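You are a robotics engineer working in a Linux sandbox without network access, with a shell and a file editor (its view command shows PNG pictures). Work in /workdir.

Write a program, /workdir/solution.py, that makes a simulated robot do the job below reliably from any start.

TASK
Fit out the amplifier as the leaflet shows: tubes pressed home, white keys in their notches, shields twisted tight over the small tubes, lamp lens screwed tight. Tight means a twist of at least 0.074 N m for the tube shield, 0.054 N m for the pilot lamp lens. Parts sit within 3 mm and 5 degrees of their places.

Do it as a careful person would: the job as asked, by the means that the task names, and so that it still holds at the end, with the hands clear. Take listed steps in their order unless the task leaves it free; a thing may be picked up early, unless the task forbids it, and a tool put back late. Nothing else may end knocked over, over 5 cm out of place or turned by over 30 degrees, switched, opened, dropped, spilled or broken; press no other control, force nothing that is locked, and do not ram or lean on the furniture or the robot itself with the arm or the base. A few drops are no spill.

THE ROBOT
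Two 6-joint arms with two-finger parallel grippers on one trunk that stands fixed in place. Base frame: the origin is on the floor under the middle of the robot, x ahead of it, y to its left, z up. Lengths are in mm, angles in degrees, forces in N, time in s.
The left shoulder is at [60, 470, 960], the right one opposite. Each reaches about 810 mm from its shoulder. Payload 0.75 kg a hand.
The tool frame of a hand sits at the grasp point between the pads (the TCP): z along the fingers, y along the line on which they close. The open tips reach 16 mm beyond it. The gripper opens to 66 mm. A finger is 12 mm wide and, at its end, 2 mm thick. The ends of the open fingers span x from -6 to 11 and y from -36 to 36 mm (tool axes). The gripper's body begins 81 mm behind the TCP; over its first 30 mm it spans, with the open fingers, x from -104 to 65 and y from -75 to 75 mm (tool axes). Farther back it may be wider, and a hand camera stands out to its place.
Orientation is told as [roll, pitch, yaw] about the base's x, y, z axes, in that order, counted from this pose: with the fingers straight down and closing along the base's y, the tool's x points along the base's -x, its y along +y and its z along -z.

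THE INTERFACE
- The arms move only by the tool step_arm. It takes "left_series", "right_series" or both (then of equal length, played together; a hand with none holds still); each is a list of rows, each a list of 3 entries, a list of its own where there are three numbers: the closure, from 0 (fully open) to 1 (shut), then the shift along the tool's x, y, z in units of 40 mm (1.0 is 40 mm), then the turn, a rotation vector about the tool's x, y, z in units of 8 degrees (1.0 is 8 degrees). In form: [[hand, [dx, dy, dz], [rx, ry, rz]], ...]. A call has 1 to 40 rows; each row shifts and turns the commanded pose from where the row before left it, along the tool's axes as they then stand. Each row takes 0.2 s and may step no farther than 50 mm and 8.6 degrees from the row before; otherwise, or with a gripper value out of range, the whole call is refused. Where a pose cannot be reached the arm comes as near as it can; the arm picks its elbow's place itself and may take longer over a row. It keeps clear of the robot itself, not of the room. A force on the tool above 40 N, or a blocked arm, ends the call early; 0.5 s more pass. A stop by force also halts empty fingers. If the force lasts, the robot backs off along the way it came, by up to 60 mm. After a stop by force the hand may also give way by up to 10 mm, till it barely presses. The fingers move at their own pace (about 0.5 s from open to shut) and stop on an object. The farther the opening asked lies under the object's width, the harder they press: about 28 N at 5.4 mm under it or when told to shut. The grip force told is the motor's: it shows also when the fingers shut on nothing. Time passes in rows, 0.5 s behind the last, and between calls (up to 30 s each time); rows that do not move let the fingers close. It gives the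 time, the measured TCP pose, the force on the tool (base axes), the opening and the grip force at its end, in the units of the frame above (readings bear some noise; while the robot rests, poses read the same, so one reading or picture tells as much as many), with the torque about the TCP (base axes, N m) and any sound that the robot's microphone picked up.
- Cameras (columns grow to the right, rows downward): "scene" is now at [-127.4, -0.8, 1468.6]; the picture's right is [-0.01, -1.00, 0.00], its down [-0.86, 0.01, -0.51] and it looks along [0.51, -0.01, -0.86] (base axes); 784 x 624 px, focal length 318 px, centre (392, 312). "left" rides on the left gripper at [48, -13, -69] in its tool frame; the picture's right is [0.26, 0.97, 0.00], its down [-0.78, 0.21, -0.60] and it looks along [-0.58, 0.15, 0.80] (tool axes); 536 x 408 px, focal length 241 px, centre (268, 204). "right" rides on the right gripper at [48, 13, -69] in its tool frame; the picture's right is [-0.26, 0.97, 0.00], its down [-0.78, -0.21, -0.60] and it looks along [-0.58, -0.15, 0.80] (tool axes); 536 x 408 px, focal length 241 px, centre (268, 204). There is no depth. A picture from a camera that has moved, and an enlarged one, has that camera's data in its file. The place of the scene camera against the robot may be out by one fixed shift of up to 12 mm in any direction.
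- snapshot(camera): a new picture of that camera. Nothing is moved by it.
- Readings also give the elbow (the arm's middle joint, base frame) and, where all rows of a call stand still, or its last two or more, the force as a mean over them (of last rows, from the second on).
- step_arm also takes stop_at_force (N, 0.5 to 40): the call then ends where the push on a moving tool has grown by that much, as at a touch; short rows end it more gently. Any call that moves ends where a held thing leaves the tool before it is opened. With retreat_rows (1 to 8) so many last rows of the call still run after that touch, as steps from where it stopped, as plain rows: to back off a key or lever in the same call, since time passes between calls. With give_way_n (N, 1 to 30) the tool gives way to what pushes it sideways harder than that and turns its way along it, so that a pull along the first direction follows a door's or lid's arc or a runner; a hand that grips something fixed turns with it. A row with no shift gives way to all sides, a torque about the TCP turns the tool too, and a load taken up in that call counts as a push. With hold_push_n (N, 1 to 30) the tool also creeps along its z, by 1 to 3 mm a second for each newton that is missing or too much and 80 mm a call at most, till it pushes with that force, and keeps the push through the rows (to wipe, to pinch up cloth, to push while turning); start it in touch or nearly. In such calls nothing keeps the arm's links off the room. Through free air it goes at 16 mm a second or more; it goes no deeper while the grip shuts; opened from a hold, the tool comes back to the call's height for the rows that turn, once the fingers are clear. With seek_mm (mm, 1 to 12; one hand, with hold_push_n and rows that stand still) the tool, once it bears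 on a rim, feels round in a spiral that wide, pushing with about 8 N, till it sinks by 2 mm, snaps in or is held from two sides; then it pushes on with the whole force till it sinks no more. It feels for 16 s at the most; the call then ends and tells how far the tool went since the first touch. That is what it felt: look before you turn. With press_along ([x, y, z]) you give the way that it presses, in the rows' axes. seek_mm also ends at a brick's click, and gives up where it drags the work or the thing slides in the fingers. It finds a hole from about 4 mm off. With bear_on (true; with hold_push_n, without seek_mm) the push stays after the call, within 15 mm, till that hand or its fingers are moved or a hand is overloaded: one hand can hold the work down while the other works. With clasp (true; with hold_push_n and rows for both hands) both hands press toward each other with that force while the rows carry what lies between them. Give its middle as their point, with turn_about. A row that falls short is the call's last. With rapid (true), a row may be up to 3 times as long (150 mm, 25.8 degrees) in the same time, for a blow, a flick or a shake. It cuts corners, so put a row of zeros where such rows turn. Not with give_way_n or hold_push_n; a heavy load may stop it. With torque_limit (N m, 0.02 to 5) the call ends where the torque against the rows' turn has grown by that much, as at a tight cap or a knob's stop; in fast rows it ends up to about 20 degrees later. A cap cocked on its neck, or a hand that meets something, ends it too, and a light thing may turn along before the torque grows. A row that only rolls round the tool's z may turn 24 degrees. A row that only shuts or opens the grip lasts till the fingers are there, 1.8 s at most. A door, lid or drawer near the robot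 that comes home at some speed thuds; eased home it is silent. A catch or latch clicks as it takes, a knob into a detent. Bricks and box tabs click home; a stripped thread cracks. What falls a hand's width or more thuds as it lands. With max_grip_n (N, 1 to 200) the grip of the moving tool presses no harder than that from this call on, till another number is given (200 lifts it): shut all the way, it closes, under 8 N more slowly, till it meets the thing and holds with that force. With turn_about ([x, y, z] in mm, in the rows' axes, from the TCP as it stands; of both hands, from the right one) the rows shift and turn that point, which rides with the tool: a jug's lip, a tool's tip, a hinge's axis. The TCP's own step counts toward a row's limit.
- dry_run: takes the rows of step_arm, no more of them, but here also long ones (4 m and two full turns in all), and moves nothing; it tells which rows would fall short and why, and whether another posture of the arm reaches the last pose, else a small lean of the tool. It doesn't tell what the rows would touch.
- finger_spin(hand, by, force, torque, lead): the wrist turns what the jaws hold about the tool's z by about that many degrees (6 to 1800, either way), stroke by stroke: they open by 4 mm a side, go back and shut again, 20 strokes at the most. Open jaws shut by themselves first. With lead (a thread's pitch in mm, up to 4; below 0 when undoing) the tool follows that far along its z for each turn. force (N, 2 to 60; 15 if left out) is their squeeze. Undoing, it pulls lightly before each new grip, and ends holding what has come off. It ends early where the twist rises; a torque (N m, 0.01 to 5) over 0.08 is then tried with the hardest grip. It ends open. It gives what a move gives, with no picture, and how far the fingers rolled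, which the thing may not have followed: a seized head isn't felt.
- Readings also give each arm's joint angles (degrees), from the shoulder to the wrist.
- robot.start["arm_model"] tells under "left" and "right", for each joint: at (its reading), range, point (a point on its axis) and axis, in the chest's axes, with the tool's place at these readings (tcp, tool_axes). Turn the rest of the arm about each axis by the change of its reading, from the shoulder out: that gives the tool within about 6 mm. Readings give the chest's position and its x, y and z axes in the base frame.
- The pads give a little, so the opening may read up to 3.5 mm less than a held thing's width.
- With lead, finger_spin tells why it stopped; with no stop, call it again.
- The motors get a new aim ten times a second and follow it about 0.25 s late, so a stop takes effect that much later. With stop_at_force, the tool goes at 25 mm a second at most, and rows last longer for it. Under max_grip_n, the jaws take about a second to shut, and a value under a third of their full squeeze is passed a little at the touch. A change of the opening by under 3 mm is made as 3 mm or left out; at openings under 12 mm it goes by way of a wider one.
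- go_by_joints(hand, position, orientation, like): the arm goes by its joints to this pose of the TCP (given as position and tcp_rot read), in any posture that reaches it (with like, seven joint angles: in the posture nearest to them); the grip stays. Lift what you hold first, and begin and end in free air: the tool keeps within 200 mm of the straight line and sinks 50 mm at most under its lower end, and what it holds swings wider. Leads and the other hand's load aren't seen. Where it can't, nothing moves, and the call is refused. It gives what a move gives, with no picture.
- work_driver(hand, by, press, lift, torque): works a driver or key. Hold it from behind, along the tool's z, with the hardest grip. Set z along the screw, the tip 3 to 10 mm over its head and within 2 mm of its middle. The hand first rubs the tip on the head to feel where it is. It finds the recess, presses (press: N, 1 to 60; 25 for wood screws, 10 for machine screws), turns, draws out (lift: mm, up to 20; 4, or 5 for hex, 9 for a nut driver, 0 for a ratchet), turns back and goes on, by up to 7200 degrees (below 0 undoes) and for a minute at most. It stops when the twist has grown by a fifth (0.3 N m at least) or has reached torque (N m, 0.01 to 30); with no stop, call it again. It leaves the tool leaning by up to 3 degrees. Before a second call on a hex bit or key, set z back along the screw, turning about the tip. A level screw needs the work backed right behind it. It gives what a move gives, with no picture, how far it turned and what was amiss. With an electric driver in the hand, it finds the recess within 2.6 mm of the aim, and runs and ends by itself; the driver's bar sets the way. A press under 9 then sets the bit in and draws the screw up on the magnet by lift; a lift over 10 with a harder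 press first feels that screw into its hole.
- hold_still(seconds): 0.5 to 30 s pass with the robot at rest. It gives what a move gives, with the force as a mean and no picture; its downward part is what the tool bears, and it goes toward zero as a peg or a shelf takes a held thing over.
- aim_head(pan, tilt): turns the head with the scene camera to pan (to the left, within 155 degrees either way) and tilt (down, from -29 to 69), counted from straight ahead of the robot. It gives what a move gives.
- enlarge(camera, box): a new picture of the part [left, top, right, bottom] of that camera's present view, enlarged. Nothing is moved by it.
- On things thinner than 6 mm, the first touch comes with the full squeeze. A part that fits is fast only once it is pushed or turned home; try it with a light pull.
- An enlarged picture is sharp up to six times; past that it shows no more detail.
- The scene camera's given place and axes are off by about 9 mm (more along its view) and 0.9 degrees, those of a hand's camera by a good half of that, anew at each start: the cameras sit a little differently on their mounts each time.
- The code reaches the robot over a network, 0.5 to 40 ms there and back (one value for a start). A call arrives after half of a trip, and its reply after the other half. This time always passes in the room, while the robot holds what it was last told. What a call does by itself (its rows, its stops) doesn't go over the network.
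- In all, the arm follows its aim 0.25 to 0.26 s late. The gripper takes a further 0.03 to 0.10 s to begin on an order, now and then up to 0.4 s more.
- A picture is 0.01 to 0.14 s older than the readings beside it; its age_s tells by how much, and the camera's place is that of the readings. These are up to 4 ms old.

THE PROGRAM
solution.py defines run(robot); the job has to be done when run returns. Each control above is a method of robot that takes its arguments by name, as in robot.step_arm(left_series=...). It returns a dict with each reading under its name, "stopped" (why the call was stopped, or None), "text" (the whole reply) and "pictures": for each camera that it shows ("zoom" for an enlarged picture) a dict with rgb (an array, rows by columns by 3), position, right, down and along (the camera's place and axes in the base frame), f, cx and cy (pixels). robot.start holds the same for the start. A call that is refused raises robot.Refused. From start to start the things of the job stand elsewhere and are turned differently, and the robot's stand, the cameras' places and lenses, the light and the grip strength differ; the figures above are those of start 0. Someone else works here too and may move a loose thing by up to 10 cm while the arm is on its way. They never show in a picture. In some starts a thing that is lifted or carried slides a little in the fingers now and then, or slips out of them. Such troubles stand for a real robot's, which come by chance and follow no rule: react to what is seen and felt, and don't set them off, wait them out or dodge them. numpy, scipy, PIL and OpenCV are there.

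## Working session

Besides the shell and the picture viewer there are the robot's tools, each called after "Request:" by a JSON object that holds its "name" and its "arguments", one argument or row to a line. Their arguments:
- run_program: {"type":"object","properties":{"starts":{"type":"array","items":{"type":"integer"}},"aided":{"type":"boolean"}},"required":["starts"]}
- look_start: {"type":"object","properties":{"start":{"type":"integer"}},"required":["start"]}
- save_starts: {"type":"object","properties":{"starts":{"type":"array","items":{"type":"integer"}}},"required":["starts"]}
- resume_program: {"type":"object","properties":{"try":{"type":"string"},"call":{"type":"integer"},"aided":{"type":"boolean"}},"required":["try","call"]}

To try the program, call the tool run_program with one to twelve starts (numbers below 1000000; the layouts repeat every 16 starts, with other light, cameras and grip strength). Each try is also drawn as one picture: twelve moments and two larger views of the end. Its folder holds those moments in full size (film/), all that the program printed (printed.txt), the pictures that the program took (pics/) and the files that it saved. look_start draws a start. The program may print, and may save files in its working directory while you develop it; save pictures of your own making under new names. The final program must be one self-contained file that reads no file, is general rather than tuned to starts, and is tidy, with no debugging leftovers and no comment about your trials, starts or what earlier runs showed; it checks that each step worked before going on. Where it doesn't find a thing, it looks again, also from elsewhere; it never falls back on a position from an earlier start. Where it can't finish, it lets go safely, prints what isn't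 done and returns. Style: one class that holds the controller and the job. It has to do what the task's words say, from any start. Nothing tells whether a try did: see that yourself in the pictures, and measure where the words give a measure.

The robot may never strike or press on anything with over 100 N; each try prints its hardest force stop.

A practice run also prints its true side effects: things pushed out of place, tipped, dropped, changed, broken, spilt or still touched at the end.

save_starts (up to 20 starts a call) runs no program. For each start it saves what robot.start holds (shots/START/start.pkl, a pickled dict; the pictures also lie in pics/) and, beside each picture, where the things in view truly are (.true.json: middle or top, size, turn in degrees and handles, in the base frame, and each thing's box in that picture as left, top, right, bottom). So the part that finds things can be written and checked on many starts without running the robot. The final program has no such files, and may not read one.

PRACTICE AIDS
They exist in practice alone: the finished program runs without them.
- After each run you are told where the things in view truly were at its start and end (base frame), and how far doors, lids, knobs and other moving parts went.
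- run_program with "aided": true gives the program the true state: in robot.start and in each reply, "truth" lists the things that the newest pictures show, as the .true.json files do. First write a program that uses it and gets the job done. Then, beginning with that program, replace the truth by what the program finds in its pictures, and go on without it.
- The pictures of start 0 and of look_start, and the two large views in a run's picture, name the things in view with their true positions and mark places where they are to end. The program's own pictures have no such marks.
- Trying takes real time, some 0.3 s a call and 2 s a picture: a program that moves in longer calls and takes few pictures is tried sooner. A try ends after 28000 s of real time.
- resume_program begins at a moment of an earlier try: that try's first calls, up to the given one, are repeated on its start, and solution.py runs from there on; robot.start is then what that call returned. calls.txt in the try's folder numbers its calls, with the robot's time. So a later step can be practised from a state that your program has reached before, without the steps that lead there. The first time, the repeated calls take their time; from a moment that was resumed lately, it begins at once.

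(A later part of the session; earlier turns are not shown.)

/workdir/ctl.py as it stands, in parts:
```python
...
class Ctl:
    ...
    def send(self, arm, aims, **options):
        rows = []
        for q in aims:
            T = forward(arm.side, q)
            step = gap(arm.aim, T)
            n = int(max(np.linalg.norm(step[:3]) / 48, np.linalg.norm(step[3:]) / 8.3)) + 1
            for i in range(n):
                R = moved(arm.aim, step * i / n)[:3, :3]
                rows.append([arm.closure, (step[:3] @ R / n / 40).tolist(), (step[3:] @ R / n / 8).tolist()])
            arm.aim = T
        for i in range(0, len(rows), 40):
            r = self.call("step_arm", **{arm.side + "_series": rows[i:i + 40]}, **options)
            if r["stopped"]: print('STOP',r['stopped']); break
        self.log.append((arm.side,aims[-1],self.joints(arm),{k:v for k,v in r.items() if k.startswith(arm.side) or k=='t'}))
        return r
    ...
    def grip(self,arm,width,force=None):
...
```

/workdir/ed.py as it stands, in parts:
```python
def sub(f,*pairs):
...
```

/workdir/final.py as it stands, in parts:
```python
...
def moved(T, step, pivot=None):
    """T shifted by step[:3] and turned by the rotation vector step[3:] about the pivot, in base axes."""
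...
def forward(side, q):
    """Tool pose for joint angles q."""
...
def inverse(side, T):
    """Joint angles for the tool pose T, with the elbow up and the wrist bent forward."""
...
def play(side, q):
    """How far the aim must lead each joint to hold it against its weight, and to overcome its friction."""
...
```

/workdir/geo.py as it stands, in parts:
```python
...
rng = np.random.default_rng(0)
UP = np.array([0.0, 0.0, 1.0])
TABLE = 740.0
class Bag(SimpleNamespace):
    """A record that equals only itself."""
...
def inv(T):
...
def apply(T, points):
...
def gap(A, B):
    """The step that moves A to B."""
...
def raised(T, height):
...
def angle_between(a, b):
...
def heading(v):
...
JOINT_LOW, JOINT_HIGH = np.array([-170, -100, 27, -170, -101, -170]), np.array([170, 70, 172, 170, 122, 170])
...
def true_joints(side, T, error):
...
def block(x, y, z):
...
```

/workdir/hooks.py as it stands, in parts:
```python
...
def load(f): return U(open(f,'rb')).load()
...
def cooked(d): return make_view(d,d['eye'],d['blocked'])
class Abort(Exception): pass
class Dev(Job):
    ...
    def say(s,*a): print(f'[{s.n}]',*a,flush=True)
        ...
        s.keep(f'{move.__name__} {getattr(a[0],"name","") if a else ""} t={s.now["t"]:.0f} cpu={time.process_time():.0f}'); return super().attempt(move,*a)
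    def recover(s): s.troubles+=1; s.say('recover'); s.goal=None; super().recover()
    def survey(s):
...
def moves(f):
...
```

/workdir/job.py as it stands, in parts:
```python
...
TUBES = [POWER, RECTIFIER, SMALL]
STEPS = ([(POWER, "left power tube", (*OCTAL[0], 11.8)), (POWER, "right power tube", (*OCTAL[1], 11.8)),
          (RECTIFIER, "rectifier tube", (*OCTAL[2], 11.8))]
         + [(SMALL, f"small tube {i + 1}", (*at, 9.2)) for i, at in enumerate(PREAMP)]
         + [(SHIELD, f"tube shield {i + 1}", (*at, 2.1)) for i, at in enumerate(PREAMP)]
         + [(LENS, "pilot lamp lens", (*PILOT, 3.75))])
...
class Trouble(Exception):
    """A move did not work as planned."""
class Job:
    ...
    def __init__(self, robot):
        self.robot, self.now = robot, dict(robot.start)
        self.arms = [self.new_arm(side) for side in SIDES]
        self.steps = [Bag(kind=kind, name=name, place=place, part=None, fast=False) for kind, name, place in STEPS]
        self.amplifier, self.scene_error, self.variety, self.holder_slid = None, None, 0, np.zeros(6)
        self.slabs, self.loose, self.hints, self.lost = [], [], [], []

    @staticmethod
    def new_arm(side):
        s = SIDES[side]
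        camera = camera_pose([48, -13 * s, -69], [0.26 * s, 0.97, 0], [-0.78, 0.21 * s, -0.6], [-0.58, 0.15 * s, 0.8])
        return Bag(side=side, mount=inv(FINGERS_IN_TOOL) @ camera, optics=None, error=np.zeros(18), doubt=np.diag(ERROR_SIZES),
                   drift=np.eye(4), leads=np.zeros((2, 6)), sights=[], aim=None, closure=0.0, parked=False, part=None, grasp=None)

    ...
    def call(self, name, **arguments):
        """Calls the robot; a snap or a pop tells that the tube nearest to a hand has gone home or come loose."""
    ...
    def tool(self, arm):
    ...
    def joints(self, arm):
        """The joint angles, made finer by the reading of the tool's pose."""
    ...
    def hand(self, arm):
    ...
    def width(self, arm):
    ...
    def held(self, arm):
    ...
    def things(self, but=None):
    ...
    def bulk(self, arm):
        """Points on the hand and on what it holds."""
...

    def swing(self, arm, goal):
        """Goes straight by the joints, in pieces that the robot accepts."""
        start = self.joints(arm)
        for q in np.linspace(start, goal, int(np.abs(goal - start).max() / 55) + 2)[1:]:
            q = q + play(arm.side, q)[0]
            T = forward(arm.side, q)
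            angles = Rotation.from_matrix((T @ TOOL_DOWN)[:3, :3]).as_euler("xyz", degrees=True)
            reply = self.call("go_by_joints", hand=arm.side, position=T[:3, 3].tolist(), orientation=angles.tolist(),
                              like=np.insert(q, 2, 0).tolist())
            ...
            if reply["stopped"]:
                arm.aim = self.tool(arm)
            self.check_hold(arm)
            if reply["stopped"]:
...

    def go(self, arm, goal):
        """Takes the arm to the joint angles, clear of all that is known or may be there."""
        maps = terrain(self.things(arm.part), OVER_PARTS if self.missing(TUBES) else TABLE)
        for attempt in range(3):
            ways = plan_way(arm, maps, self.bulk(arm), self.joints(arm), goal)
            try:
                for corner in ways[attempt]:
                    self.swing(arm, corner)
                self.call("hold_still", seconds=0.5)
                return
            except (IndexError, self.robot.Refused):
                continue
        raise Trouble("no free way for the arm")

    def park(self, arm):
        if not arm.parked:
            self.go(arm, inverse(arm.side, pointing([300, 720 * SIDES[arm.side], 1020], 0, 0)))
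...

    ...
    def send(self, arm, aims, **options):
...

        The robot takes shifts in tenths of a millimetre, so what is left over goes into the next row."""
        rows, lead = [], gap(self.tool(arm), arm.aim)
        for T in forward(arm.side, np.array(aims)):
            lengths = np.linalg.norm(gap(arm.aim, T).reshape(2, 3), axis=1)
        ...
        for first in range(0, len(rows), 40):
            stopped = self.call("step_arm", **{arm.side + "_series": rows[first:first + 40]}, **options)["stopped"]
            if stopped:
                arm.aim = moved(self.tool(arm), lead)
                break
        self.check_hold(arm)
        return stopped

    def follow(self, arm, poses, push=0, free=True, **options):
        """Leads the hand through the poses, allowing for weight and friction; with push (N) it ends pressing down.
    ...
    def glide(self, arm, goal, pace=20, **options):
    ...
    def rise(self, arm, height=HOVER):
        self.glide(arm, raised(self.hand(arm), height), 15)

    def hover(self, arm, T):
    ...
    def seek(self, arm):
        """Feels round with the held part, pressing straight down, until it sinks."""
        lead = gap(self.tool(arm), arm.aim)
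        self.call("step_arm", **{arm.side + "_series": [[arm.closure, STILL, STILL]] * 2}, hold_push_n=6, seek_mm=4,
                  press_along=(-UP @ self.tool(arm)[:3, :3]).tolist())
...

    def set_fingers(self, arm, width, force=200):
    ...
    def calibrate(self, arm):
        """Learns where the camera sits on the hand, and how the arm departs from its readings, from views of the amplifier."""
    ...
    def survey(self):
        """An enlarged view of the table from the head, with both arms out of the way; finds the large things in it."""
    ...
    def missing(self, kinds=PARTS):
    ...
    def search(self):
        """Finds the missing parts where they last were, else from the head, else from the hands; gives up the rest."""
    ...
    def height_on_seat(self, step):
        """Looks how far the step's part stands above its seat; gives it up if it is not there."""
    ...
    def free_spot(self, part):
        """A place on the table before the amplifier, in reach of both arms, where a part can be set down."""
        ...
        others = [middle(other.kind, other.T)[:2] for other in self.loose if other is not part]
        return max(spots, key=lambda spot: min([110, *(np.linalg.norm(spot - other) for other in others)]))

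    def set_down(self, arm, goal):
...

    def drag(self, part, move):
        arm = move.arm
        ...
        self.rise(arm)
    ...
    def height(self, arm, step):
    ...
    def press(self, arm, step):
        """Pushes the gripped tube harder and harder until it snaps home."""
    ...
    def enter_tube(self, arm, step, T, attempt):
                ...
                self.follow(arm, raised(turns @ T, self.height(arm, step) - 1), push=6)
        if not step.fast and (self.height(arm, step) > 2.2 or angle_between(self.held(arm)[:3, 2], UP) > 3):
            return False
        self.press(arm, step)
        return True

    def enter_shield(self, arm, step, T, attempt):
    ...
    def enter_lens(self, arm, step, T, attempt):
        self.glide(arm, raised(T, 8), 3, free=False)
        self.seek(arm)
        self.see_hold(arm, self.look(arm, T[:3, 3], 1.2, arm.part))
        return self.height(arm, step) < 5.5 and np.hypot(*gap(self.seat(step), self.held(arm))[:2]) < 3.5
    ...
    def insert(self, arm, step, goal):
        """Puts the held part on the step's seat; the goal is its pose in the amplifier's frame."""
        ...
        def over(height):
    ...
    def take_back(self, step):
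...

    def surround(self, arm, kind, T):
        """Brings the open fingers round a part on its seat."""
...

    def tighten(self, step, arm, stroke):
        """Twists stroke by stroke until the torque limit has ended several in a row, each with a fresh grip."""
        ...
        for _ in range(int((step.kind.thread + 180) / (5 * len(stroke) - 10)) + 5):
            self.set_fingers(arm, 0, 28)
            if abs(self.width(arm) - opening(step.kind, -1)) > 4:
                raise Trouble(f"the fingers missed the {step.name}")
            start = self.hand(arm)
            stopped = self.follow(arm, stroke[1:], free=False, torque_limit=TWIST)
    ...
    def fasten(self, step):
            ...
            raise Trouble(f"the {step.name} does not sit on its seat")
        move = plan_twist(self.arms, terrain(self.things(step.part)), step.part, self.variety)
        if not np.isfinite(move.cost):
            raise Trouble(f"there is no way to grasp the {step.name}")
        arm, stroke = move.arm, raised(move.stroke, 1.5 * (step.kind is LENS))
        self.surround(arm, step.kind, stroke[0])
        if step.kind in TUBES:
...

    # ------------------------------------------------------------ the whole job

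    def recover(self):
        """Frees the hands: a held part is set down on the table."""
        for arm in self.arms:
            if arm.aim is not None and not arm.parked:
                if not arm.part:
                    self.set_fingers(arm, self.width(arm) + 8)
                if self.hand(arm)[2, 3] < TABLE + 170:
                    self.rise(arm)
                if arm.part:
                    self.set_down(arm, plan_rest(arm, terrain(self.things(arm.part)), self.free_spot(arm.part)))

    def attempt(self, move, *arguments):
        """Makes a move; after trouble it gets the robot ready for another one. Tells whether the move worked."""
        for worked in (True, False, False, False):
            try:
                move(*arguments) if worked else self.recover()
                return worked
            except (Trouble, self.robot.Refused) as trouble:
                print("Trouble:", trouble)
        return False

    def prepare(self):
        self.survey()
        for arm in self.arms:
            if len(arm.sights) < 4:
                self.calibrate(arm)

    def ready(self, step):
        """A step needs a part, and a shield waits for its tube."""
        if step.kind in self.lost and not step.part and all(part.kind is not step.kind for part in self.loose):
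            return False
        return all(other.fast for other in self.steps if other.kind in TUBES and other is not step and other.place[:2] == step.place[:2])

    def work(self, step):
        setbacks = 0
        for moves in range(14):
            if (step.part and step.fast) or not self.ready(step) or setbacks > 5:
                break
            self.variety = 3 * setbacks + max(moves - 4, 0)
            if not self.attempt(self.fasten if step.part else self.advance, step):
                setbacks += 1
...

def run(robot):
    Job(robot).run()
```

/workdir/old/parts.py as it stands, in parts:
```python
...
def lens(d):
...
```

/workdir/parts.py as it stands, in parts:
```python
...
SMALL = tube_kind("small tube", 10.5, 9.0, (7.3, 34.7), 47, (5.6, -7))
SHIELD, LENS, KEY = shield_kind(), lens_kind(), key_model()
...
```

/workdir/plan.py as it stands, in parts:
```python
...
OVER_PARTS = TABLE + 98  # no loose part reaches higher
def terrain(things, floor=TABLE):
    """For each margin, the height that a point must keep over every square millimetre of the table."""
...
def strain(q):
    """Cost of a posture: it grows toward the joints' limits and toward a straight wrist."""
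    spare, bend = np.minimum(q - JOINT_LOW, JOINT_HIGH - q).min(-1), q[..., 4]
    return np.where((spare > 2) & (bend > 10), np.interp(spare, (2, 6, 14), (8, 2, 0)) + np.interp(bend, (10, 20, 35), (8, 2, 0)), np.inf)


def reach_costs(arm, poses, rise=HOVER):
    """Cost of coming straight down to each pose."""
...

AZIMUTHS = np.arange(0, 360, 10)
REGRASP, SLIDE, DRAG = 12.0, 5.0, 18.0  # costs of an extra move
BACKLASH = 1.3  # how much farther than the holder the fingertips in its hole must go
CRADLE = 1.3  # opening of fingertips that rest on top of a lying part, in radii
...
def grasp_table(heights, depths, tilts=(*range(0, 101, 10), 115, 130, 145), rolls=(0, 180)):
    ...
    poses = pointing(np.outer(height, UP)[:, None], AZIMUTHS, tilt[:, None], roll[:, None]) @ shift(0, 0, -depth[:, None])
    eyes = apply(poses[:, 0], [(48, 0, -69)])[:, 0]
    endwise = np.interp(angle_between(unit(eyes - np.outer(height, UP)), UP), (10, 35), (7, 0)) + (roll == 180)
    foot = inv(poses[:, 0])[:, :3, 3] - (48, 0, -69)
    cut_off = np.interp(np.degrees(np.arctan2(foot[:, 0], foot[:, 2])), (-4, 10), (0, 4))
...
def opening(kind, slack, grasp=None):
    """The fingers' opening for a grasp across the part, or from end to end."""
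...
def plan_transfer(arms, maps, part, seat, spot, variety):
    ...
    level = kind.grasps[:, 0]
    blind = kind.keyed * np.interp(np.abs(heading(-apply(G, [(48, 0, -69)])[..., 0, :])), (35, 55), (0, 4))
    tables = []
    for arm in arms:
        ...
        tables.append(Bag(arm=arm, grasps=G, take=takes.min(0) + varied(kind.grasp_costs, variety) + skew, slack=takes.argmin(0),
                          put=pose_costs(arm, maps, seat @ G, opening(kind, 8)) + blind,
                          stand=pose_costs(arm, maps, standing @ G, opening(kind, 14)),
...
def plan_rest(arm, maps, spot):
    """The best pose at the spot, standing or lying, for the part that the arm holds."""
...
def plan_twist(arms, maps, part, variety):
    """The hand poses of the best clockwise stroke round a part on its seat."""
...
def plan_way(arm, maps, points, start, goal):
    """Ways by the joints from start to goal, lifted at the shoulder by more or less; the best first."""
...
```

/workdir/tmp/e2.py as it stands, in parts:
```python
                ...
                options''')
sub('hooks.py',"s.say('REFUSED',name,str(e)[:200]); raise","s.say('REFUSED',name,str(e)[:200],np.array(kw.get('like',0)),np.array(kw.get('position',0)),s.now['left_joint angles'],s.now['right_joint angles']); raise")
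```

```bash
cd /workdir && V=1 W=140 ./lg.sh 050_start49 495 580 | grep -v follow; echo; V=1 W=140 ./lg.sh 050_start55 530 584 | grep -v follow; echo;  V=1 W=140 ./lg.sh 050_start50 712 825 | grep -v "follow\|stop:"
```

```text
[500] took F[-2.2 -3.6 -0.7] M[-0.04, 0.03, 0.04] w27.1 g30.1 [0 -0 -1.3 0 -0.1 0 ]
[508] hold 57 54 56 31 [-0.7 0 0.1 0.1 0.2 -1.2] 
[508] learn right m0.64 n142 [-0.3 -0.3 -0.2 -0 0.1 0 ]
[510] hold 67 66 67 29 [-0.1 0 0.1 -0.1 0 -0.1] 
[510] learn right m0.57 n144 [-0.3 0.1 -0.1 0.1 -0 0 ]
[517] p0 [1.3 0.3 8.8 0.4 -0.5 -0.1] F[0.3 -1.2 1 ] M[-0.03, 0.01, -0.01] w27.1 g30.1
[518] p8 [1.8 0.6 8.7 0.7 -1.1 0.1] F[7.6 6.4 14.8] M[-0.07, 0.23, -0.06] w27.1 g29.8
[522] hold 47 53 51 27 [-0.4 -1.1 0.9 -1.4 0.4 1.9] 
[522] learn right m0.62 n150 [-0.1 -0.2 -0.2 0 -0 -0 ]
[524] hold 58 64 65 24 [-0.7 0.7 0.8 0.5 0.1 0.5] 
[524] learn right m0.55 n150 [0 -0.1 -0.1 -0.1 -0.1 0.1]
[531] p0 [2 -0 9.9 0.4 -0.8 0.2] F[-5.5 -4.9 1.5] M[0.05, -0.15, 0.06] w26.9 g30.7
[532] p8 [3.2 -0 9.4 0.6 -1.3 0.4] F[9.5 5.6 15.8] M[-0.08, 0.24, -0.04] w26.9 g30.0
[533] stop: step_arm stopped in row 2 (right hand): it sank and bears again, or is held from two sides; the commanded pose is now t
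[533] seek 4 [3.3 -0.9 1.2 -0.5 -0 0.4]
[534] p15 [3.4 -0.7 1 -0.5 -0.2 0.6] F[2.6 3.9 10.6] M[-0.24, 0.23, -0.04] w26.9 g29.6
[535] p22 [3.4 -0.7 0.9 -0.4 -0.3 0.9] F[0.6 1.7 15.5] M[-0.26, 0.06, -0.03] w26.9 g30.0
[536] p29 [2.8 -0.3 0.5 -0.2 -0.4 1 ] F[-1.9 0.5 19.2] M[-0.11, -0.02, 0.0] w26.9 g30.5
[537] p0 [7.4 1.6 14.9 0.6 -1.9 1.7] F[-0.6 -1.8 -3 ] M[-0.01, 0.08, 0.0] w26.9 g30.0
[543] check_key [-0.6 -0.1 -0.4 0 0 2.3] False 
[547] height rectifier None m0.12/200 
Trouble: the rectifier is not on its seat
[547] recover
[554] survey amp [526.7 -53.8] 0.8 [array([508., 273]), array([510., -344])]

[543] took F[0.6 4.1 -1.4] M[-0.15, 0.03, -0.1] w27.2 g32.5 [-0.1 -0.2 -2.1 -0.2 -0.3 -0.1]
[550] hold 52 56 53 [-0.8 0.3 0.1 1 1.7 0 ] 
[550] learn right m0.68 n331 [-0.2 -0 -0.3 0 -0.1 -0.2]
[552] hold 40 54 53 [-0.2 1.5 -1.5 -0.2 1.5 -0 ] 
[552] learn right m0.68 n258 [-0.1 0.2 -0.2 -0.1 -0.1 -0.1]
[559] p0 [2.3 0.5 11.1 0.1 -0.8 0 ] F[-7.7 -4.6 0 ] M[0.08, -0.09, -0.05] w27.0 g32.5
[560] p8 [1.4 0.4 8.3 -0.1 -0.5 -0 ] F[-2 -0.4 9.5] M[-0.01, 0.0, 0.05] w27.0 g32.9
[564] hold 52 55 55 [1.3 -0.5 0.5 -0.8 -1.8 -0 ] 
[564] learn right m0.66 n341 [0.1 0.1 -0.1 0 -0 -0.1]
[566] hold 52 56 53 [1.5 0.5 -0.4 -0 -1.3 0 ] 
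[566] learn right m0.67 n256 [-0.2 0.2 -0.2 0 -0.1 -0 ]
[570] p0 [1.4 1 8.5 0.4 -0.4 -0.1] F[-3.1 -2.1 0.9] M[0.03, 0.09, 0.03] w27.0 g32.6
[571] p8 [2.5 1.5 8.1 0.6 -0.7 -0.2] F[2.8 0.8 15.2] M[-0.19, 0.17, 0.11] w27.0 g33.0
[572] stop: step_arm stopped in row 2 (right hand): it sank and bears again, or is held from two sides; the commanded pose is now t
[572] heard: snap
[572] seek 4 [1.8 1.9 -1.8 0.4 0.4 0.8]
[573] heard: pop
[573] p0 [5.6 6.6 13.2 1.3 -0.6 0.4] F[2.1 0.8 -3.6] M[-0.06, 0.07, 0.07] w27.0 g32.0
[582] check_key [0.2 -0 0 0 0 2.6] False 

[721] stroke [0.4 -1.2 -1.6] -3 F[-2.4 -0.7 -0.7] M[0.1, -0.13, -0.14] w26.0 g25.4
[722] turned 136 True
[724] take lens right cost 4/5 depth0 beta10 -> seat
[736] took F[0.5 0.3 0.6] M[-0.1, 0.11, 0.04] w17.8 g25.1 [0 -0 -0.5 -0.1 -0.2 0 ]
[739] hold 30 32 38 [-0 0.6 -0.5 -0.2 -0.6 -0 ] 
[739] learn right m0.61 n112 None
[741] hold 27 34 38 [0.3 0.3 0 3.4 -0.8 -0 ] 
[741] learn right m0.64 n74 None
[745] p0 [-1.3 -0.1 8.6 -0 0.1 -0.2] F[-3.1 -0.6 -1.1] M[0.09, -0.06, 0.03] w17.8 g24.7
[746] seek 18 [1.3 9.5 4.1 0.9 -1.4 -0.1]
[747] hold 6 26 22 [1.1 6 -6.2 -5.9 -1 0.1] 
[751] hold 21 26 26 [0.8 -0.1 -0.3 -0.1 -0.4 0 ] 
[751] learn right m0.67 n86 None
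[753] hold 25 29 30 [-0.3 0.2 -0 -0 0.6 0 ] 
[753] learn right m0.57 n77 None
[756] p0 [-1.9 -1.1 6.1 -0.3 0.5 -0.2] F[-4.9 -2.7 -1.4] M[0.07, -0.08, -0.03] w16.9 g25.3
[757] seek 18 [1.9 9.8 -3.1 0.2 -1.9 -0.2]
[758] hold 28 29 30 [-0.1 -0 -0.2 -0.1 0.2 0 ] 
[762] hold 22 22 22 [-0.5 0 0.1 0 1.2 -0 ] 
[762] learn right m0.60 n102 None
[764] hold 23 30 25 [0.4 0.1 -0.2 0.1 -0.3 -0 ] 
[764] learn right m0.62 n73 None
[771] p0 [-2.2 -1.3 6.2 -0.3 0.4 0.2] F[-5.2 -2.2 -1.1] M[0.05, -0.07, -0.01] w16.9 g25.0
[772] seek 18 [-1.5 16.4 -0.9 0.5 -1.2 1.1]
[773] hold 28 30 24 [0.4 0.4 -0 0.1 -0.8 -0 ] 
Trouble: the pilot lamp lens does not go onto its seat
[774] recover
[778] hold 19 22 23 [-0.2 -0 -0.2 0 -0.1 -0 ] 
[788] survey amp [526.5 -13.3] -0.1 [array([513., 310]), array([505., -303])]
[799] inspect [337 -1 747] 2 lens m101 [336 -13 749] tilt0 
[799] take lens right cost 2/2 depth0 beta10 -> seat
[811] took F[0.5 1.5 0.1] M[0.0, 0.04, -0.02] w17.5 g25.0 [-0.5 0 -0.7 -0.3 0.3 -0.1]
[814] hold 32 29 29 [0.5 -0.1 0.3 -0.1 -0.4 0 ] 
[814] learn right m0.75 n87 None
[816] hold 33 30 30 [0 -0 -0 -0.6 0 -0 ] 
[816] learn right m0.73 n58 None
[823] p0 [-1 -0.2 7.4 -0 0 0.2] F[-2.7 -2.5 -1.1] M[0.14, -0.04, 0.02] w17.5 g25.1
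[824] seek 18 [2.1 -0.3 2.3 1.2 -0.2 0.5]
[825] hold 25 31 31 [-0.2 0.3 -0.6 -0.7 0 0 ] 
```

```bash
cd /workdir && V=1 W=140 ./lg.sh 050_start62 600 655 | grep -v "follow\|stop:"; grep -B4 -A2 "no free way" runs/050_start53/printed.txt | cut -c1-200
```

```text
[602] p0 [0.5 -0.6 0.7 0 -0 0.1] F[3.4 -3.9 3.7] M[0.03, 0.03, 0.01] w19.6 g32.0
[603] p8 [0.5 -0.7 0.3 -0 -0 0.1] F[2.2 -1.6 13 ] M[0.12, 0.18, -0.1] w19.6 g32.2
[604] heard: snap
[604] p15 [0.3 -0.6 -1 -0.1 0 0.1] F[-2.4 1.4 17.4] M[-0.14, -0.01, 0.02] w19.6 g32.3
[605] p0 [0.1 -0.4 -0.5 -0.1 0.1 0.2] F[-2.1 2.4 -1.6] M[-0.07, -0.05, 0.06] w19.6 g32.2
[607] take small left cost 7/7 depth12 beta80 -> seat
[623] took F[-0.3 0.8 -1.1] M[0.01, -0.06, 0.01] w19.2 g32.1 [0.8 -0 0.2 0.1 -0.1 0.2]
[630] hold 34 30 32 [-0.2 0.2 -0.4 0.4 -0 -0 ] 
[630] learn left m0.00 n0 None
[632] hold 22 29 36 [7.4 0.6 1.8 0.1 -8.8 0 ] 
[632] learn left m0.38 n264 None
[638] p0 [1.3 -1.6 7.5 -0.4 -0.6 -0.1] F[0.9 -0.4 3.6] M[-0.15, -0.17, 0.01] w19.2 g32.0
[639] p8 [1.6 -1.7 7.2 -0.5 -0.5 0 ] F[-6.1 6.1 11.6] M[-0.07, -0.09, 0.08] w19.2 g32.4
[643] hold 41 41 42 [0.4 0.2 0.1 0.6 -0.3 0 ] 
[643] learn left m0.47 n122 [-0.1 0.3 -0.1 0.1 -0.1 0.1]
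[645] hold 32 34 35 [0.1 -0.1 -0.1 -0.3 -0.3 0 ] 
[645] learn left m0.45 n281 [0.7 0.4 0.2 0.2 0.3 0.1]
[649] p0 [1.2 -1.4 7.6 -0.4 -0.5 0 ] F[-0.6 -0.4 2.1] M[-0.15, -0.16, 0.05] w19.2 g32.3
[650] p8 [1.3 -1.7 7.4 -0.5 -0.4 0 ] F[-4.6 4.6 11.5] M[-0.03, -0.08, 0.03] w19.2 g32.0
[651] seek 17 [3.1 -0.5 5.5 -0.3 -0.7 -0.5]
[655] hold 25 34 29 [-0.4 0.6 0.3 1.5 -0.3 0 ] 
[655] learn left m0.48 n133 [-0.2 -0.2 -0.2 0.1 -0.2 -0 ]
[593] take shield right cost 33/56 END depth9 beta90 cam^ slack14 -> lie
[602]   follow m0.71/102 [0.1 0.6 1. ] 
[604]   follow m0.76/102 [-0.  -0.3  0.1] 
[608]   took F[8.6 4.5 0.4] M[-0.12, 0.12, 0.07] w56.9 g32.8 [ 1.   0.2 -0.  -0.1 -0.1 -0.3]
Trouble: no free way for the arm
[608] recover
Trouble: no free way for the arm
[609] recover
[614]   hold 41 41 41 [-1.   0.6 -0.3 -0.  -0.   0.1] 
```

```bash
cd /workdir && cat > tmp/stops2.py <<'E'
from hooks import *
import glob
np.set_printoptions(precision=2)
E=[]; typ=[]
for f in sorted(glob.glob('runs/045_start*/moves.pkl')+glob.glob('runs/050_start*/moves.pkl')):
    M=moves(f)
    for p,a,b in zip(M,M[1:],M[2:]):
        if p['side']==a['side']==b['side'] and a['stop'] and 'torque' in a['stop'] and not p['stop']:
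            s=a['side']; lead=gap(forward(s,a['q0']),forward(s,np.array(p['aims'][-1])))
            B=inverse(s,moved(forward(s,a['q']),lead)); alt=a['q']+play(s,a['q'])[0]; err=b['q']-b['tg'][-1]
            E.append(np.r_[err,err+B-alt])
        elif not a['stop'] and not b['push'] and (b['tg'][-1]-b['q0'])[1]<-3: typ.append(b['q']-b['tg'][-1])
E=np.array(E); print(len(E)); print('lead',np.median(E[:,:6],0),E[:,:6].std(0)); print('sag ',np.median(E[:,6:],0),E[:,6:].std(0)); print('typ ',np.median(typ,0),np.std(typ,0))
E
./py tmp/stops2.py; grep -h -A0 "seek" runs/045_start*/printed.txt | awk '{print $3}' | tr '\n' ' '
```

```text
128
lead [ 0.    0.37  0.01  0.06  0.2  -0.35] [0.18 0.56 0.92 0.48 0.8  0.77]
sag  [-0.02  0.21 -0.02  0.06  0.09 -0.28] [0.14 0.47 0.83 0.38 0.71 0.66]
typ  [-0.01 -0.09  0.04  0.03 -0.02 -0.04] [ 1.69  0.75  1.33  6.51  1.49 14.67]
18  7  11  9  11  12  6  9  12  8  8 
```

```bash
cd /workdir && cat > tmp/rng.py <<'E'
from hooks import *
import glob
s=pickle.load(open(sorted(glob.glob('shots/*/start.pkl'))[0],'rb'))
print([j.get('range') for j in s['arm_model']['left']['joints']] if 'joints' in s['arm_model']['left'] else s['arm_model']['left'])
for m in moves('runs/050_start54/moves.pkl'):
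    if m['n'] in (283,289,292,319,322): print(m['n'],m['q'],m['tg'][-1])
E
./py tmp/rng.py; cat ed.py tplan.py | head -70
```

```text
{'at': [52.55, 20.12, 0.01, 67.63, -0.01, 92.96, 52.46], 'range': [[-175.0, 175.0], [-104.0, 70.0], [0.0, 0.0], [2.0, 178.0], [-175.0, 175.0], [-105.0, 126.0], [-175.0, 175.0]], 'point': [[60.0, 470.0, -48.0], [60.0, 470.0, 0.0], [60.0, 470.0, 0.0], [156.7, 343.7, 261.2], [278.3, 185.0, 269.1], [339.0, 105.7, 273.0], [338.2, 106.7, 168.3]], 'axis': [[0.0, 0.0, -1.0], [0.7939, 0.608, 0.0], [0.0, 0.0, 0.0], [0.7939, 0.608, 0.0], [-0.6076, 0.7933, -0.0393], [0.7939, 0.608, 0.0001], [0.0075, -0.0099, 0.9999]], 'slides': [False, False, False, False, False, False, False], 'tcp': [337.6, 107.7, 73.3], 'tool_axes': [[-1.0, 0.0008, 0.0067], [0.0009, 1.0, 0.0099], [-0.0067, 0.0099, -0.9999]]}
283 [ 50.9  66.2  39.9 -71.4  30.   79.6] [ 50.9  65.4  40.3 -72.2  29.9  80.1]
289 [ 50.9  67.8  38.3 -73.1  30.1  81. ] [ 51.   67.8  39.1 -74.3  30.   82. ]
292 [ 51.5  65.5  33.4 -63.5  34.7  70.6] [ 51.5  64.5  36.1 -65.4  34.1  72.9]
319 [ 51.6  68.4  34.6 -68.5  33.4  77.2] [ 51.6  69.5  35.1 -69.3  33.5  77.9]
322 [ 51.6  62.7  33.6 -62.   35.   70.7] [ 51.6  64.5  35.7 -64.3  34.3  73.5]
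def sub(f,*pairs):
    s=open(f).read()
    for a,b in zip(pairs[::2],pairs[1::2]):
        assert s.count(a)==1,(f,s.count(a),a[:80])
        s=s.replace(a,b)
    open(f,'w').write(s)
def block(f,start,end,new):
    s=open(f).read(); assert s.count(start)==1,(s.count(start),start)
    i=s.index(start); j=s.index(end,i+1) if end else len(s)
    open(f,'w').write(s[:i]+new+s[j:])
from data import *
import data
def world(f):
    D=load(f); j=Job(Bag(start={})); j.amplifier=Bag(kind=AMPLIFIER,T=D['amp']); j.slabs=D['slabs']; j.slabs[0].home=j.slabs[0].T
    for k,T,m in REF[f]:
        t=D['cases'][k][1]; kind=NAMES[t['name']]
        if m<.25: T=shift(*t['centre'])@lying(kind,70 if t['tilt']>45 else 0,t['tilt'])
        if t['tilt']<5: T=shift(*T[:3,3])@turn(2,t['yaw'])
        j.loose.append(Bag(kind=kind,T=T,key_seen=kind.keyed and upright(T)))
    return j
def work(f):
    j=world(f); s=f'{int(f[-11:-9])%16:2d}:'; H=j.slabs[0]
    for step in j.steps:
        s+=' '+step.kind.name[:2]
        for n in range(5):
            o=[]
            for part in j.loose:
                if part.kind is step.kind:
                    maps=terrain(j.things(part)); o.append((plan_transfer(j.arms,maps,part,j.seat(step),j.free_spot(part),0),part,maps))
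            m,part,maps=min(o,key=lambda o:o[0].cost)
            if not np.isfinite(m.cost): m.first=np.inf
            if not upright(part.T) and m.first>10:
                d=plan_drag(j.arms,maps,part,0); v=plan_slide(j.arms,j.things(part),part,gap(H.home,H.T),0); s+=f'(D{d.cost:.0f}S{v.cost:.0f})'
                if v.cost<min(m.first,d.cost):
                    s+=f'SLIDE{v.way[:2].round()}/{m.first:.0f}'; pin=apply(v.start,[0,0,16]); lever=np.cross(UP,pin-H.T[:3,3])/65; st=v.way-lever*(lever@v.way)/(1+lever@lever)
                    T=moved(H.T,np.r_[st,UP*np.degrees(lever@st/65)])
                    for p in j.loose:
                        if upright(p.T) and distance(H,p.T[None,:3,3])==0: p.T=T@inv(H.T)@p.T
                    H.T=T
                    for p in j.loose:
                        for _ in range(40):
                            if not upright(p.T) and distance(H,apply(p.T,np.vstack(p.kind.pieces)))==0: p.T=shift(*unit(v.way))@p.T
                    continue
                if d.cost<m.first: s+=f'DRAG{d.way[:2].round()}/{m.first:.0f}'; part.T=shift(*d.way)@part.T; continue
            if not np.isfinite(m.cost): s+=f'NONE{part.T[:2,3].round()}'; j.loose.remove(part); break
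            s+=f"{'E' if abs(m.grasp[2,1])>.7 else ''}{m.first:.0f}"+('' if m.slack==14 else f'w{m.slack}')+(f'/{m.cost:.0f}' if m.final else '^' if upright(m.goal) else '_')
            part.T=m.goal; part.key_seen=part.kind.keyed and upright(m.goal)
            if m.final: j.loose.remove(part); step.part=part; break
    print(s.replace('. ',',').replace('.]',']').replace(' ]',']').replace('[ ','[').replace(',  ',',').replace(', ',','),flush=True)
if __name__=='__main__': pmap(work,[f for f in FILES if len(sys.argv)<2 or str(int(f[-11:-9])%16) in sys.argv])
```

```bash
cd /workdir && cat > tmp/ins.py <<'E'
import re,glob,collections,sys
S=collections.defaultdict(list)
for f in sorted(sum((glob.glob(f'runs/{p}_start*/printed.txt') for p in sys.argv[1:]),[])):
    L=open(f).read().split('STATE')
    for b in L:
        m=re.search(r'take (.*?) (left|right) cost (\d+)/(\d+) depth(\d+) beta(\d+) cam(.) slack\d+ -> seat',b)
        if not m: continue
        n=len(re.findall(r'learn',b))//2
        if 'check_key' in b and len(re.findall('learn',b))%2: pass
        if n==0: continue
        kind='octal' if m[1] in('power tube','rectifier') else m[1]
        beta=int(m[6]); view=beta+(36 if m[7]=='v' else -36)
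        S[kind,'<70' if view<70 else '70-90' if view<90 else '>90' ].append((n,int(m[4])-int(m[3]),f[5:16]))
for k in sorted(S): v=S[k]; print(k,len(v),'retries',[(a,b,c[1:3]+'_'+c[9:]) for a,b,c in v if a>1],'put>4:',[b for a,b,c in v if b>4])
E
./py tmp/ins.py 042 045 050
```

```text
('lens', '<70') 24 retries [(2, 1, '45_31'), (3, 1, '50_50')] put>4: []
('lens', '>90') 1 retries [] put>4: [11]
('octal', '70-90') 37 retries [] put>4: []
('octal', '<70') 22 retries [(2, 1, '50_49'), (2, 4, '50_55')] put>4: []
('octal', '>90') 18 retries [(2, 4, '45_28'), (3, 9, '50_54')] put>4: [6, 8, 5, 8, 5, 5, 8, 9]
('shield', '70-90') 16 retries [] put>4: [5]
('shield', '<70') 10 retries [] put>4: []
('shield', '>90') 45 retries [] put>4: [9]
('small tube', '70-90') 21 retries [(2, 0, '42_18'), (2, 0, '50_50')] put>4: []
('small tube', '<70') 21 retries [] put>4: []
('small tube', '>90') 30 retries [(2, 0, '42_17'), (2, 0, '45_25'), (2, 1, '50_49'), (2, 0, '50_51'), (2, 2, '50_52'), (3, 0, '50_62')] put>4: []
```

```bash
cd /workdir && cat > tmp/e3.py <<'E'
import sys; sys.path.insert(0,'/workdir')
from ed import *
sub('plan.py','''    """Cost of a posture: it grows toward the joints' limits and toward a straight wrist."""
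    spare, bend = np.minimum(q - JOINT_LOW, JOINT_HIGH - q).min(-1), q[..., 4]
    return np.where((spare > 2) & (bend > 10), np.interp(spare, (2, 6, 14), (8, 2, 0)) + np.interp(bend, (10, 20, 35), (8, 2, 0)), np.inf)
''','''    """Cost of a posture: it grows toward the joints' limits and toward a straight elbow or wrist."""
    spare, elbow, wrist = np.minimum(q - JOINT_LOW, JOINT_HIGH - q).min(-1), q[..., 2], q[..., 4]
    cost = np.interp(spare, (2, 6, 14), (8, 2, 0)) + np.interp(elbow, (30, 40, 48), (8, 2, 0)) + np.interp(wrist, (10, 20, 35), (8, 2, 0))
    return np.where((spare > 2) & (wrist > 10), cost, np.inf)
''',
'''    blind = kind.keyed * np.interp(np.abs(heading(-apply(G, [(48, 0, -69)])[..., 0, :])), (35, 55), (0, 4))
''','''    eyes = apply(G, [LENS_IN_HAND])[..., 0, :]
    blind = kind.keyed * np.interp(np.abs(heading(-eyes)), (35, 55), (0, 4)) + np.interp(eyes[..., 2], (20, 45), (2, 0))
'''.replace('LENS_IN_HAND','EYE'),
'''opening(kind, 8)) + blind,''','''opening(kind, 8)) + reach_costs(arm, seat @ G) + blind,''',
'''[(48, 0, -69)])[:, 0]''','''[EYE])[:, 0]''',
'''[:, :3, 3] - (48, 0, -69)''','''[:, :3, 3] - EYE''',
'''AZIMUTHS = np.arange(0, 360, 10)
''','''AZIMUTHS = np.arange(0, 360, 10)
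EYE = (48, 0, -69)  # about where the camera sits on either hand
''')
sub('job.py',
'''        self.steps = [Bag(kind=kind, name=name, place=place, part=None, fast=False) for kind, name, place in STEPS]
''','''        self.steps = [Bag(kind=kind, name=name, place=place, part=None, fast=False) for kind, name, place in STEPS]
        for arm in self.arms:
            self.reckon_aim(arm)
''',
'''sights=[], aim=None, closure''','''sights=[], closure''',
'''    def swing(self, arm, goal):''','''    def reckon_aim(self, arm):
        """After a stop the robot commands the pose in which the arm stands, with the lead that bears its weight."""
        q = self.joints(arm)
        arm.aim = forward(arm.side, q + play(arm.side, q)[0] + [0, 0.5, 0, 0, 0, 0])

    def swing(self, arm, goal):''',
'''                arm.aim = self.tool(arm)
''','''                self.reckon_aim(arm)
''',
'''        rows, lead = [], gap(self.tool(arm), arm.aim)
''','''        rows = []
''',
'''                arm.aim = moved(self.tool(arm), lead)
                break
''','''                self.reckon_aim(arm)
                break
''',
'''        lead = gap(self.tool(arm), arm.aim)
        self.call("step_arm"''','''        self.call("step_arm"''',
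'''        arm.aim = moved(self.tool(arm), lead)
''','''        self.reckon_aim(arm)
''',
'''        self.glide(arm, raised(self.hand(arm), height), 15)
''','''        """Lifts the hand straight up, as far as that leaves the elbow bent."""
        poses = raised(self.hand(arm), np.linspace(0, height, 6))
        self.follow(arm, poses[:max(np.sum(true_joints(arm.side, poses, arm.error)[:, 2] > JOINT_LOW[2]), 1)])
''',
'''        if not step.fast and (self.height(arm, step) > 2.2 or angle_between(self.held(arm)[:3, 2], UP) > 3):
            return False
        self.press(arm, step)
        return True
''','''        if step.fast or (self.height(arm, step) < 2.2 and angle_between(self.held(arm)[:3, 2], UP) < 3):
            self.press(arm, step)
            return step.fast or self.height(arm, step) < 3
        return False
''',
'''        self.glide(arm, raised(T, 8), 3, free=False)
        self.seek(arm)
''','''        """Lowers the lens over the lamp; if it lands on top, it has to feel for the way."""
        self.glide(arm, raised(T, 3), 2, free=False)
        self.follow(arm, [raised(self.hand(arm), -1)], push=2)
        if self.height(arm, step) > 5.5:
            self.seek(arm)
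''',
'''        move = plan_twist(self.arms, terrain(self.things(step.part)), step.part, self.variety)
        if not np.isfinite(move.cost):
            raise Trouble(f"there is no way to grasp the {step.name}")
        arm, stroke = move.arm, raised(move.stroke, 1.5 * (step.kind is LENS))
''','''        arm, stroke = self.best_stroke(step)
''',
'''    def surround(self, arm, kind, T):''','''    def best_stroke(self, step):
        """The arm, and its poses, for a clockwise stroke round the step's part."""
        move = plan_twist(self.arms, terrain(self.things(step.part)), step.part, self.variety)
        if not np.isfinite(move.cost):
            raise Trouble(f"there is no way to grasp the {step.name}")
        return move.arm, raised(move.stroke, 1.5 * (step.kind is LENS))

    def surround(self, arm, kind, T):''',
'''    # ------------------------------------------------------------ the whole job
''','''    def uncover(self, step):
        """Takes a shield off again, as the tube under it has come loose."""
        part, (arm, stroke) = step.part, self.best_stroke(step)
        self.surround(arm, SHIELD, stroke[-1])
        while part.turned > 0:
            self.grip(arm, step)
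            self.follow(arm, stroke[::-1], free=False)
            part.turned, step.fast = max(part.turned - 0.8 * angle_between(*stroke[[0, -1], :3, 1]), 0), False
            self.set_fingers(arm, opening(SHIELD, 10))
            self.follow(arm, stroke, free=False)
        self.grip(arm, step)
        self.take_back(step)
        arm.part, arm.grasp = part, inv(part.T) @ self.hand(arm)
        self.rise(arm)
        self.put_aside(arm)
        self.search()

    # ------------------------------------------------------------ the whole job
''',
'''            self.set_fingers(arm, 0, 28)
            if abs(self.width(arm) - opening(step.kind, -1)) > 4:
                raise Trouble(f"the fingers missed the {step.name}")
            start''','''            self.grip(arm, step)
            start''',
'''    def tighten(self, step, arm, stroke):''','''    def grip(self, arm, step):
        self.set_fingers(arm, 0, 28)
        if abs(self.width(arm) - opening(step.kind, -1)) > 4:
            raise Trouble(f"the fingers missed the {step.name}")

    def tighten(self, step, arm, stroke):''',
'''    def drag(self, part, move):''','''    def put_aside(self, arm):
        self.set_down(arm, plan_rest(arm, terrain(self.things(arm.part)), self.free_spot(arm.part)))

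    def drag(self, part, move):''',
'''        return max(spots, key=lambda spot: min([110, *(np.linalg.norm(spot - other) for other in others)]))
''','''        return max(spots, key=lambda spot: min([110, *(np.linalg.norm(spot - other) for other in others)]) + self.variety * rng.random())
''')
block('job.py','''    def go(self, arm, goal):''','''    def park(self''','''    def go(self, arm, goal):
        """Takes the arm to the joint angles, clear of all that is known or may be there; where it finds no way, it rises first."""
        maps = terrain(self.things(arm.part), OVER_PARTS if self.missing(TUBES) else TABLE)
        for attempt in range(4):
            ways = plan_way(arm, maps, self.bulk(arm), self.joints(arm), goal)
            with suppress(self.robot.Refused):
                if ways:
                    for corner in ways[attempt % len(ways)]:
                        self.swing(arm, corner)
                    self.call("hold_still", seconds=0.5)
                    return
            if self.hand(arm)[2, 3] < TABLE + 250:
                self.rise(arm, 35)
        raise Trouble("no free way for the arm")

''')
block('job.py','''    def recover(self):''','''def run(robot):''','''    def recover(self):
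        """Frees the hands: a held part is set down on the table."""
        for arm in self.arms:
            if not arm.parked:
                if not arm.part:
                    self.set_fingers(arm, self.width(arm) + 8)
                if self.hand(arm)[2, 3] < TABLE + 170:
                    self.rise(arm)
            if arm.part:
                self.put_aside(arm)

    def attempt(self, move, *arguments):
        """Makes a move, which needs free hands; after any trouble it frees them again. Tells whether the move worked."""
        for planned in (not any(arm.part for arm in self.arms), False, False, False):
            try:
                move(*arguments) if planned else self.recover()
                return planned
            except Exception as trouble:
                self.report(trouble)
                self.variety += 1
        return False

    @staticmethod
    def report(trouble):
        print("Trouble:", trouble)

    def prepare(self):
        self.survey()
        for arm in self.arms:
            if len(arm.sights) < 4:
                self.calibrate(arm)

    def partner(self, step):
        """The other step at the same socket: a small tube's shield, or a shield's tube."""
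        return next((other for other in self.steps if other is not step and other.place[:2] == step.place[:2]), None)

    def due(self, step):
        """Whether the step is still to do and can be done: it needs a part, and a shield waits for its tube."""
        no_part = step.kind in self.lost and not step.part and all(part.kind is not step.kind for part in self.loose)
        waiting = step.kind is SHIELD and not self.partner(step).fast
        return not (step.part and step.fast or no_part or waiting) and step.moves < 14 and step.setbacks < 6

    def work(self, step):
        """Makes one move toward the end of the step."""
        self.variety = 3 * step.setbacks + max(step.moves - 4, 0)
        step.moves += 1
        if step.kind is SMALL and self.partner(step).part:
            worked = self.attempt(self.uncover, self.partner(step))
        else:
            worked = self.attempt(self.fasten if step.part else self.advance, step)
        if not worked:
            step.setbacks += 1
            self.attempt(self.survey)

    def review(self, step):
        """Looks again at a shield or the lens. A tube needs no second look: it does not come loose without a pop."""
        if self.height_on_seat(step) > 2.5:
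            step.fast = False

    def round(self):
        """Always works at the first step that is due, until none is left; then looks the work over."""
        self.lost = []
        for step in self.steps:
            step.moves = step.setbacks = 0
        while step := next(filter(self.due, self.steps), None):
            self.work(step)
        for step in self.steps:
            if step.part and step.kind not in TUBES:
                self.attempt(self.review, step)

    def undone(self):
        return [step.name for step in self.steps if not (step.part and step.fast)]

    def run(self):
        if any(self.attempt(self.prepare) for _ in range(3)):
            for _ in range(3):
                if self.undone():
                    self.round()
        for arm in 2 * self.arms:
            self.attempt(self.park, arm)
        print("Not done: " + ", ".join(self.undone()) if self.undone() else "The amplifier is fitted out.")


''')
sub('job.py','def round(self)','def go_round(self)','self.round()','self.go_round()')
sub('geo.py','import re\n','import re\nfrom contextlib import suppress\n')
sub('hooks.py','class Abort(Exception)','class Abort(BaseException)',
'''    def recover(s):''','''    def report(s,t):
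        import traceback
        if isinstance(t,Trouble): print('Trouble:',t)
        else: s.say('EXCEPTION',traceback.format_exc()[-900:])
    def uncover(s,step): s.say('uncover',step.name,step.part.turned); super().uncover(step)
    def recover(s):''')
E
./py tmp/e3.py && ./py -c "import hooks" && grep -n "turned" job.py
```

```text
370:        part.turned = 0
563:        """Lowers the pins into the socket; a key that lands beside its notch is turned to and fro."""
682:            part.turned -= gap(start, self.hand(arm))[5]
685:            if stops >= (2 if part.turned > 0.95 * step.kind.thread else 4):
719:        while part.turned > 0:
722:            part.turned, step.fast = max(part.turned - 0.8 * angle_between(*stroke[[0, -1], :3, 1]), 0), False
```

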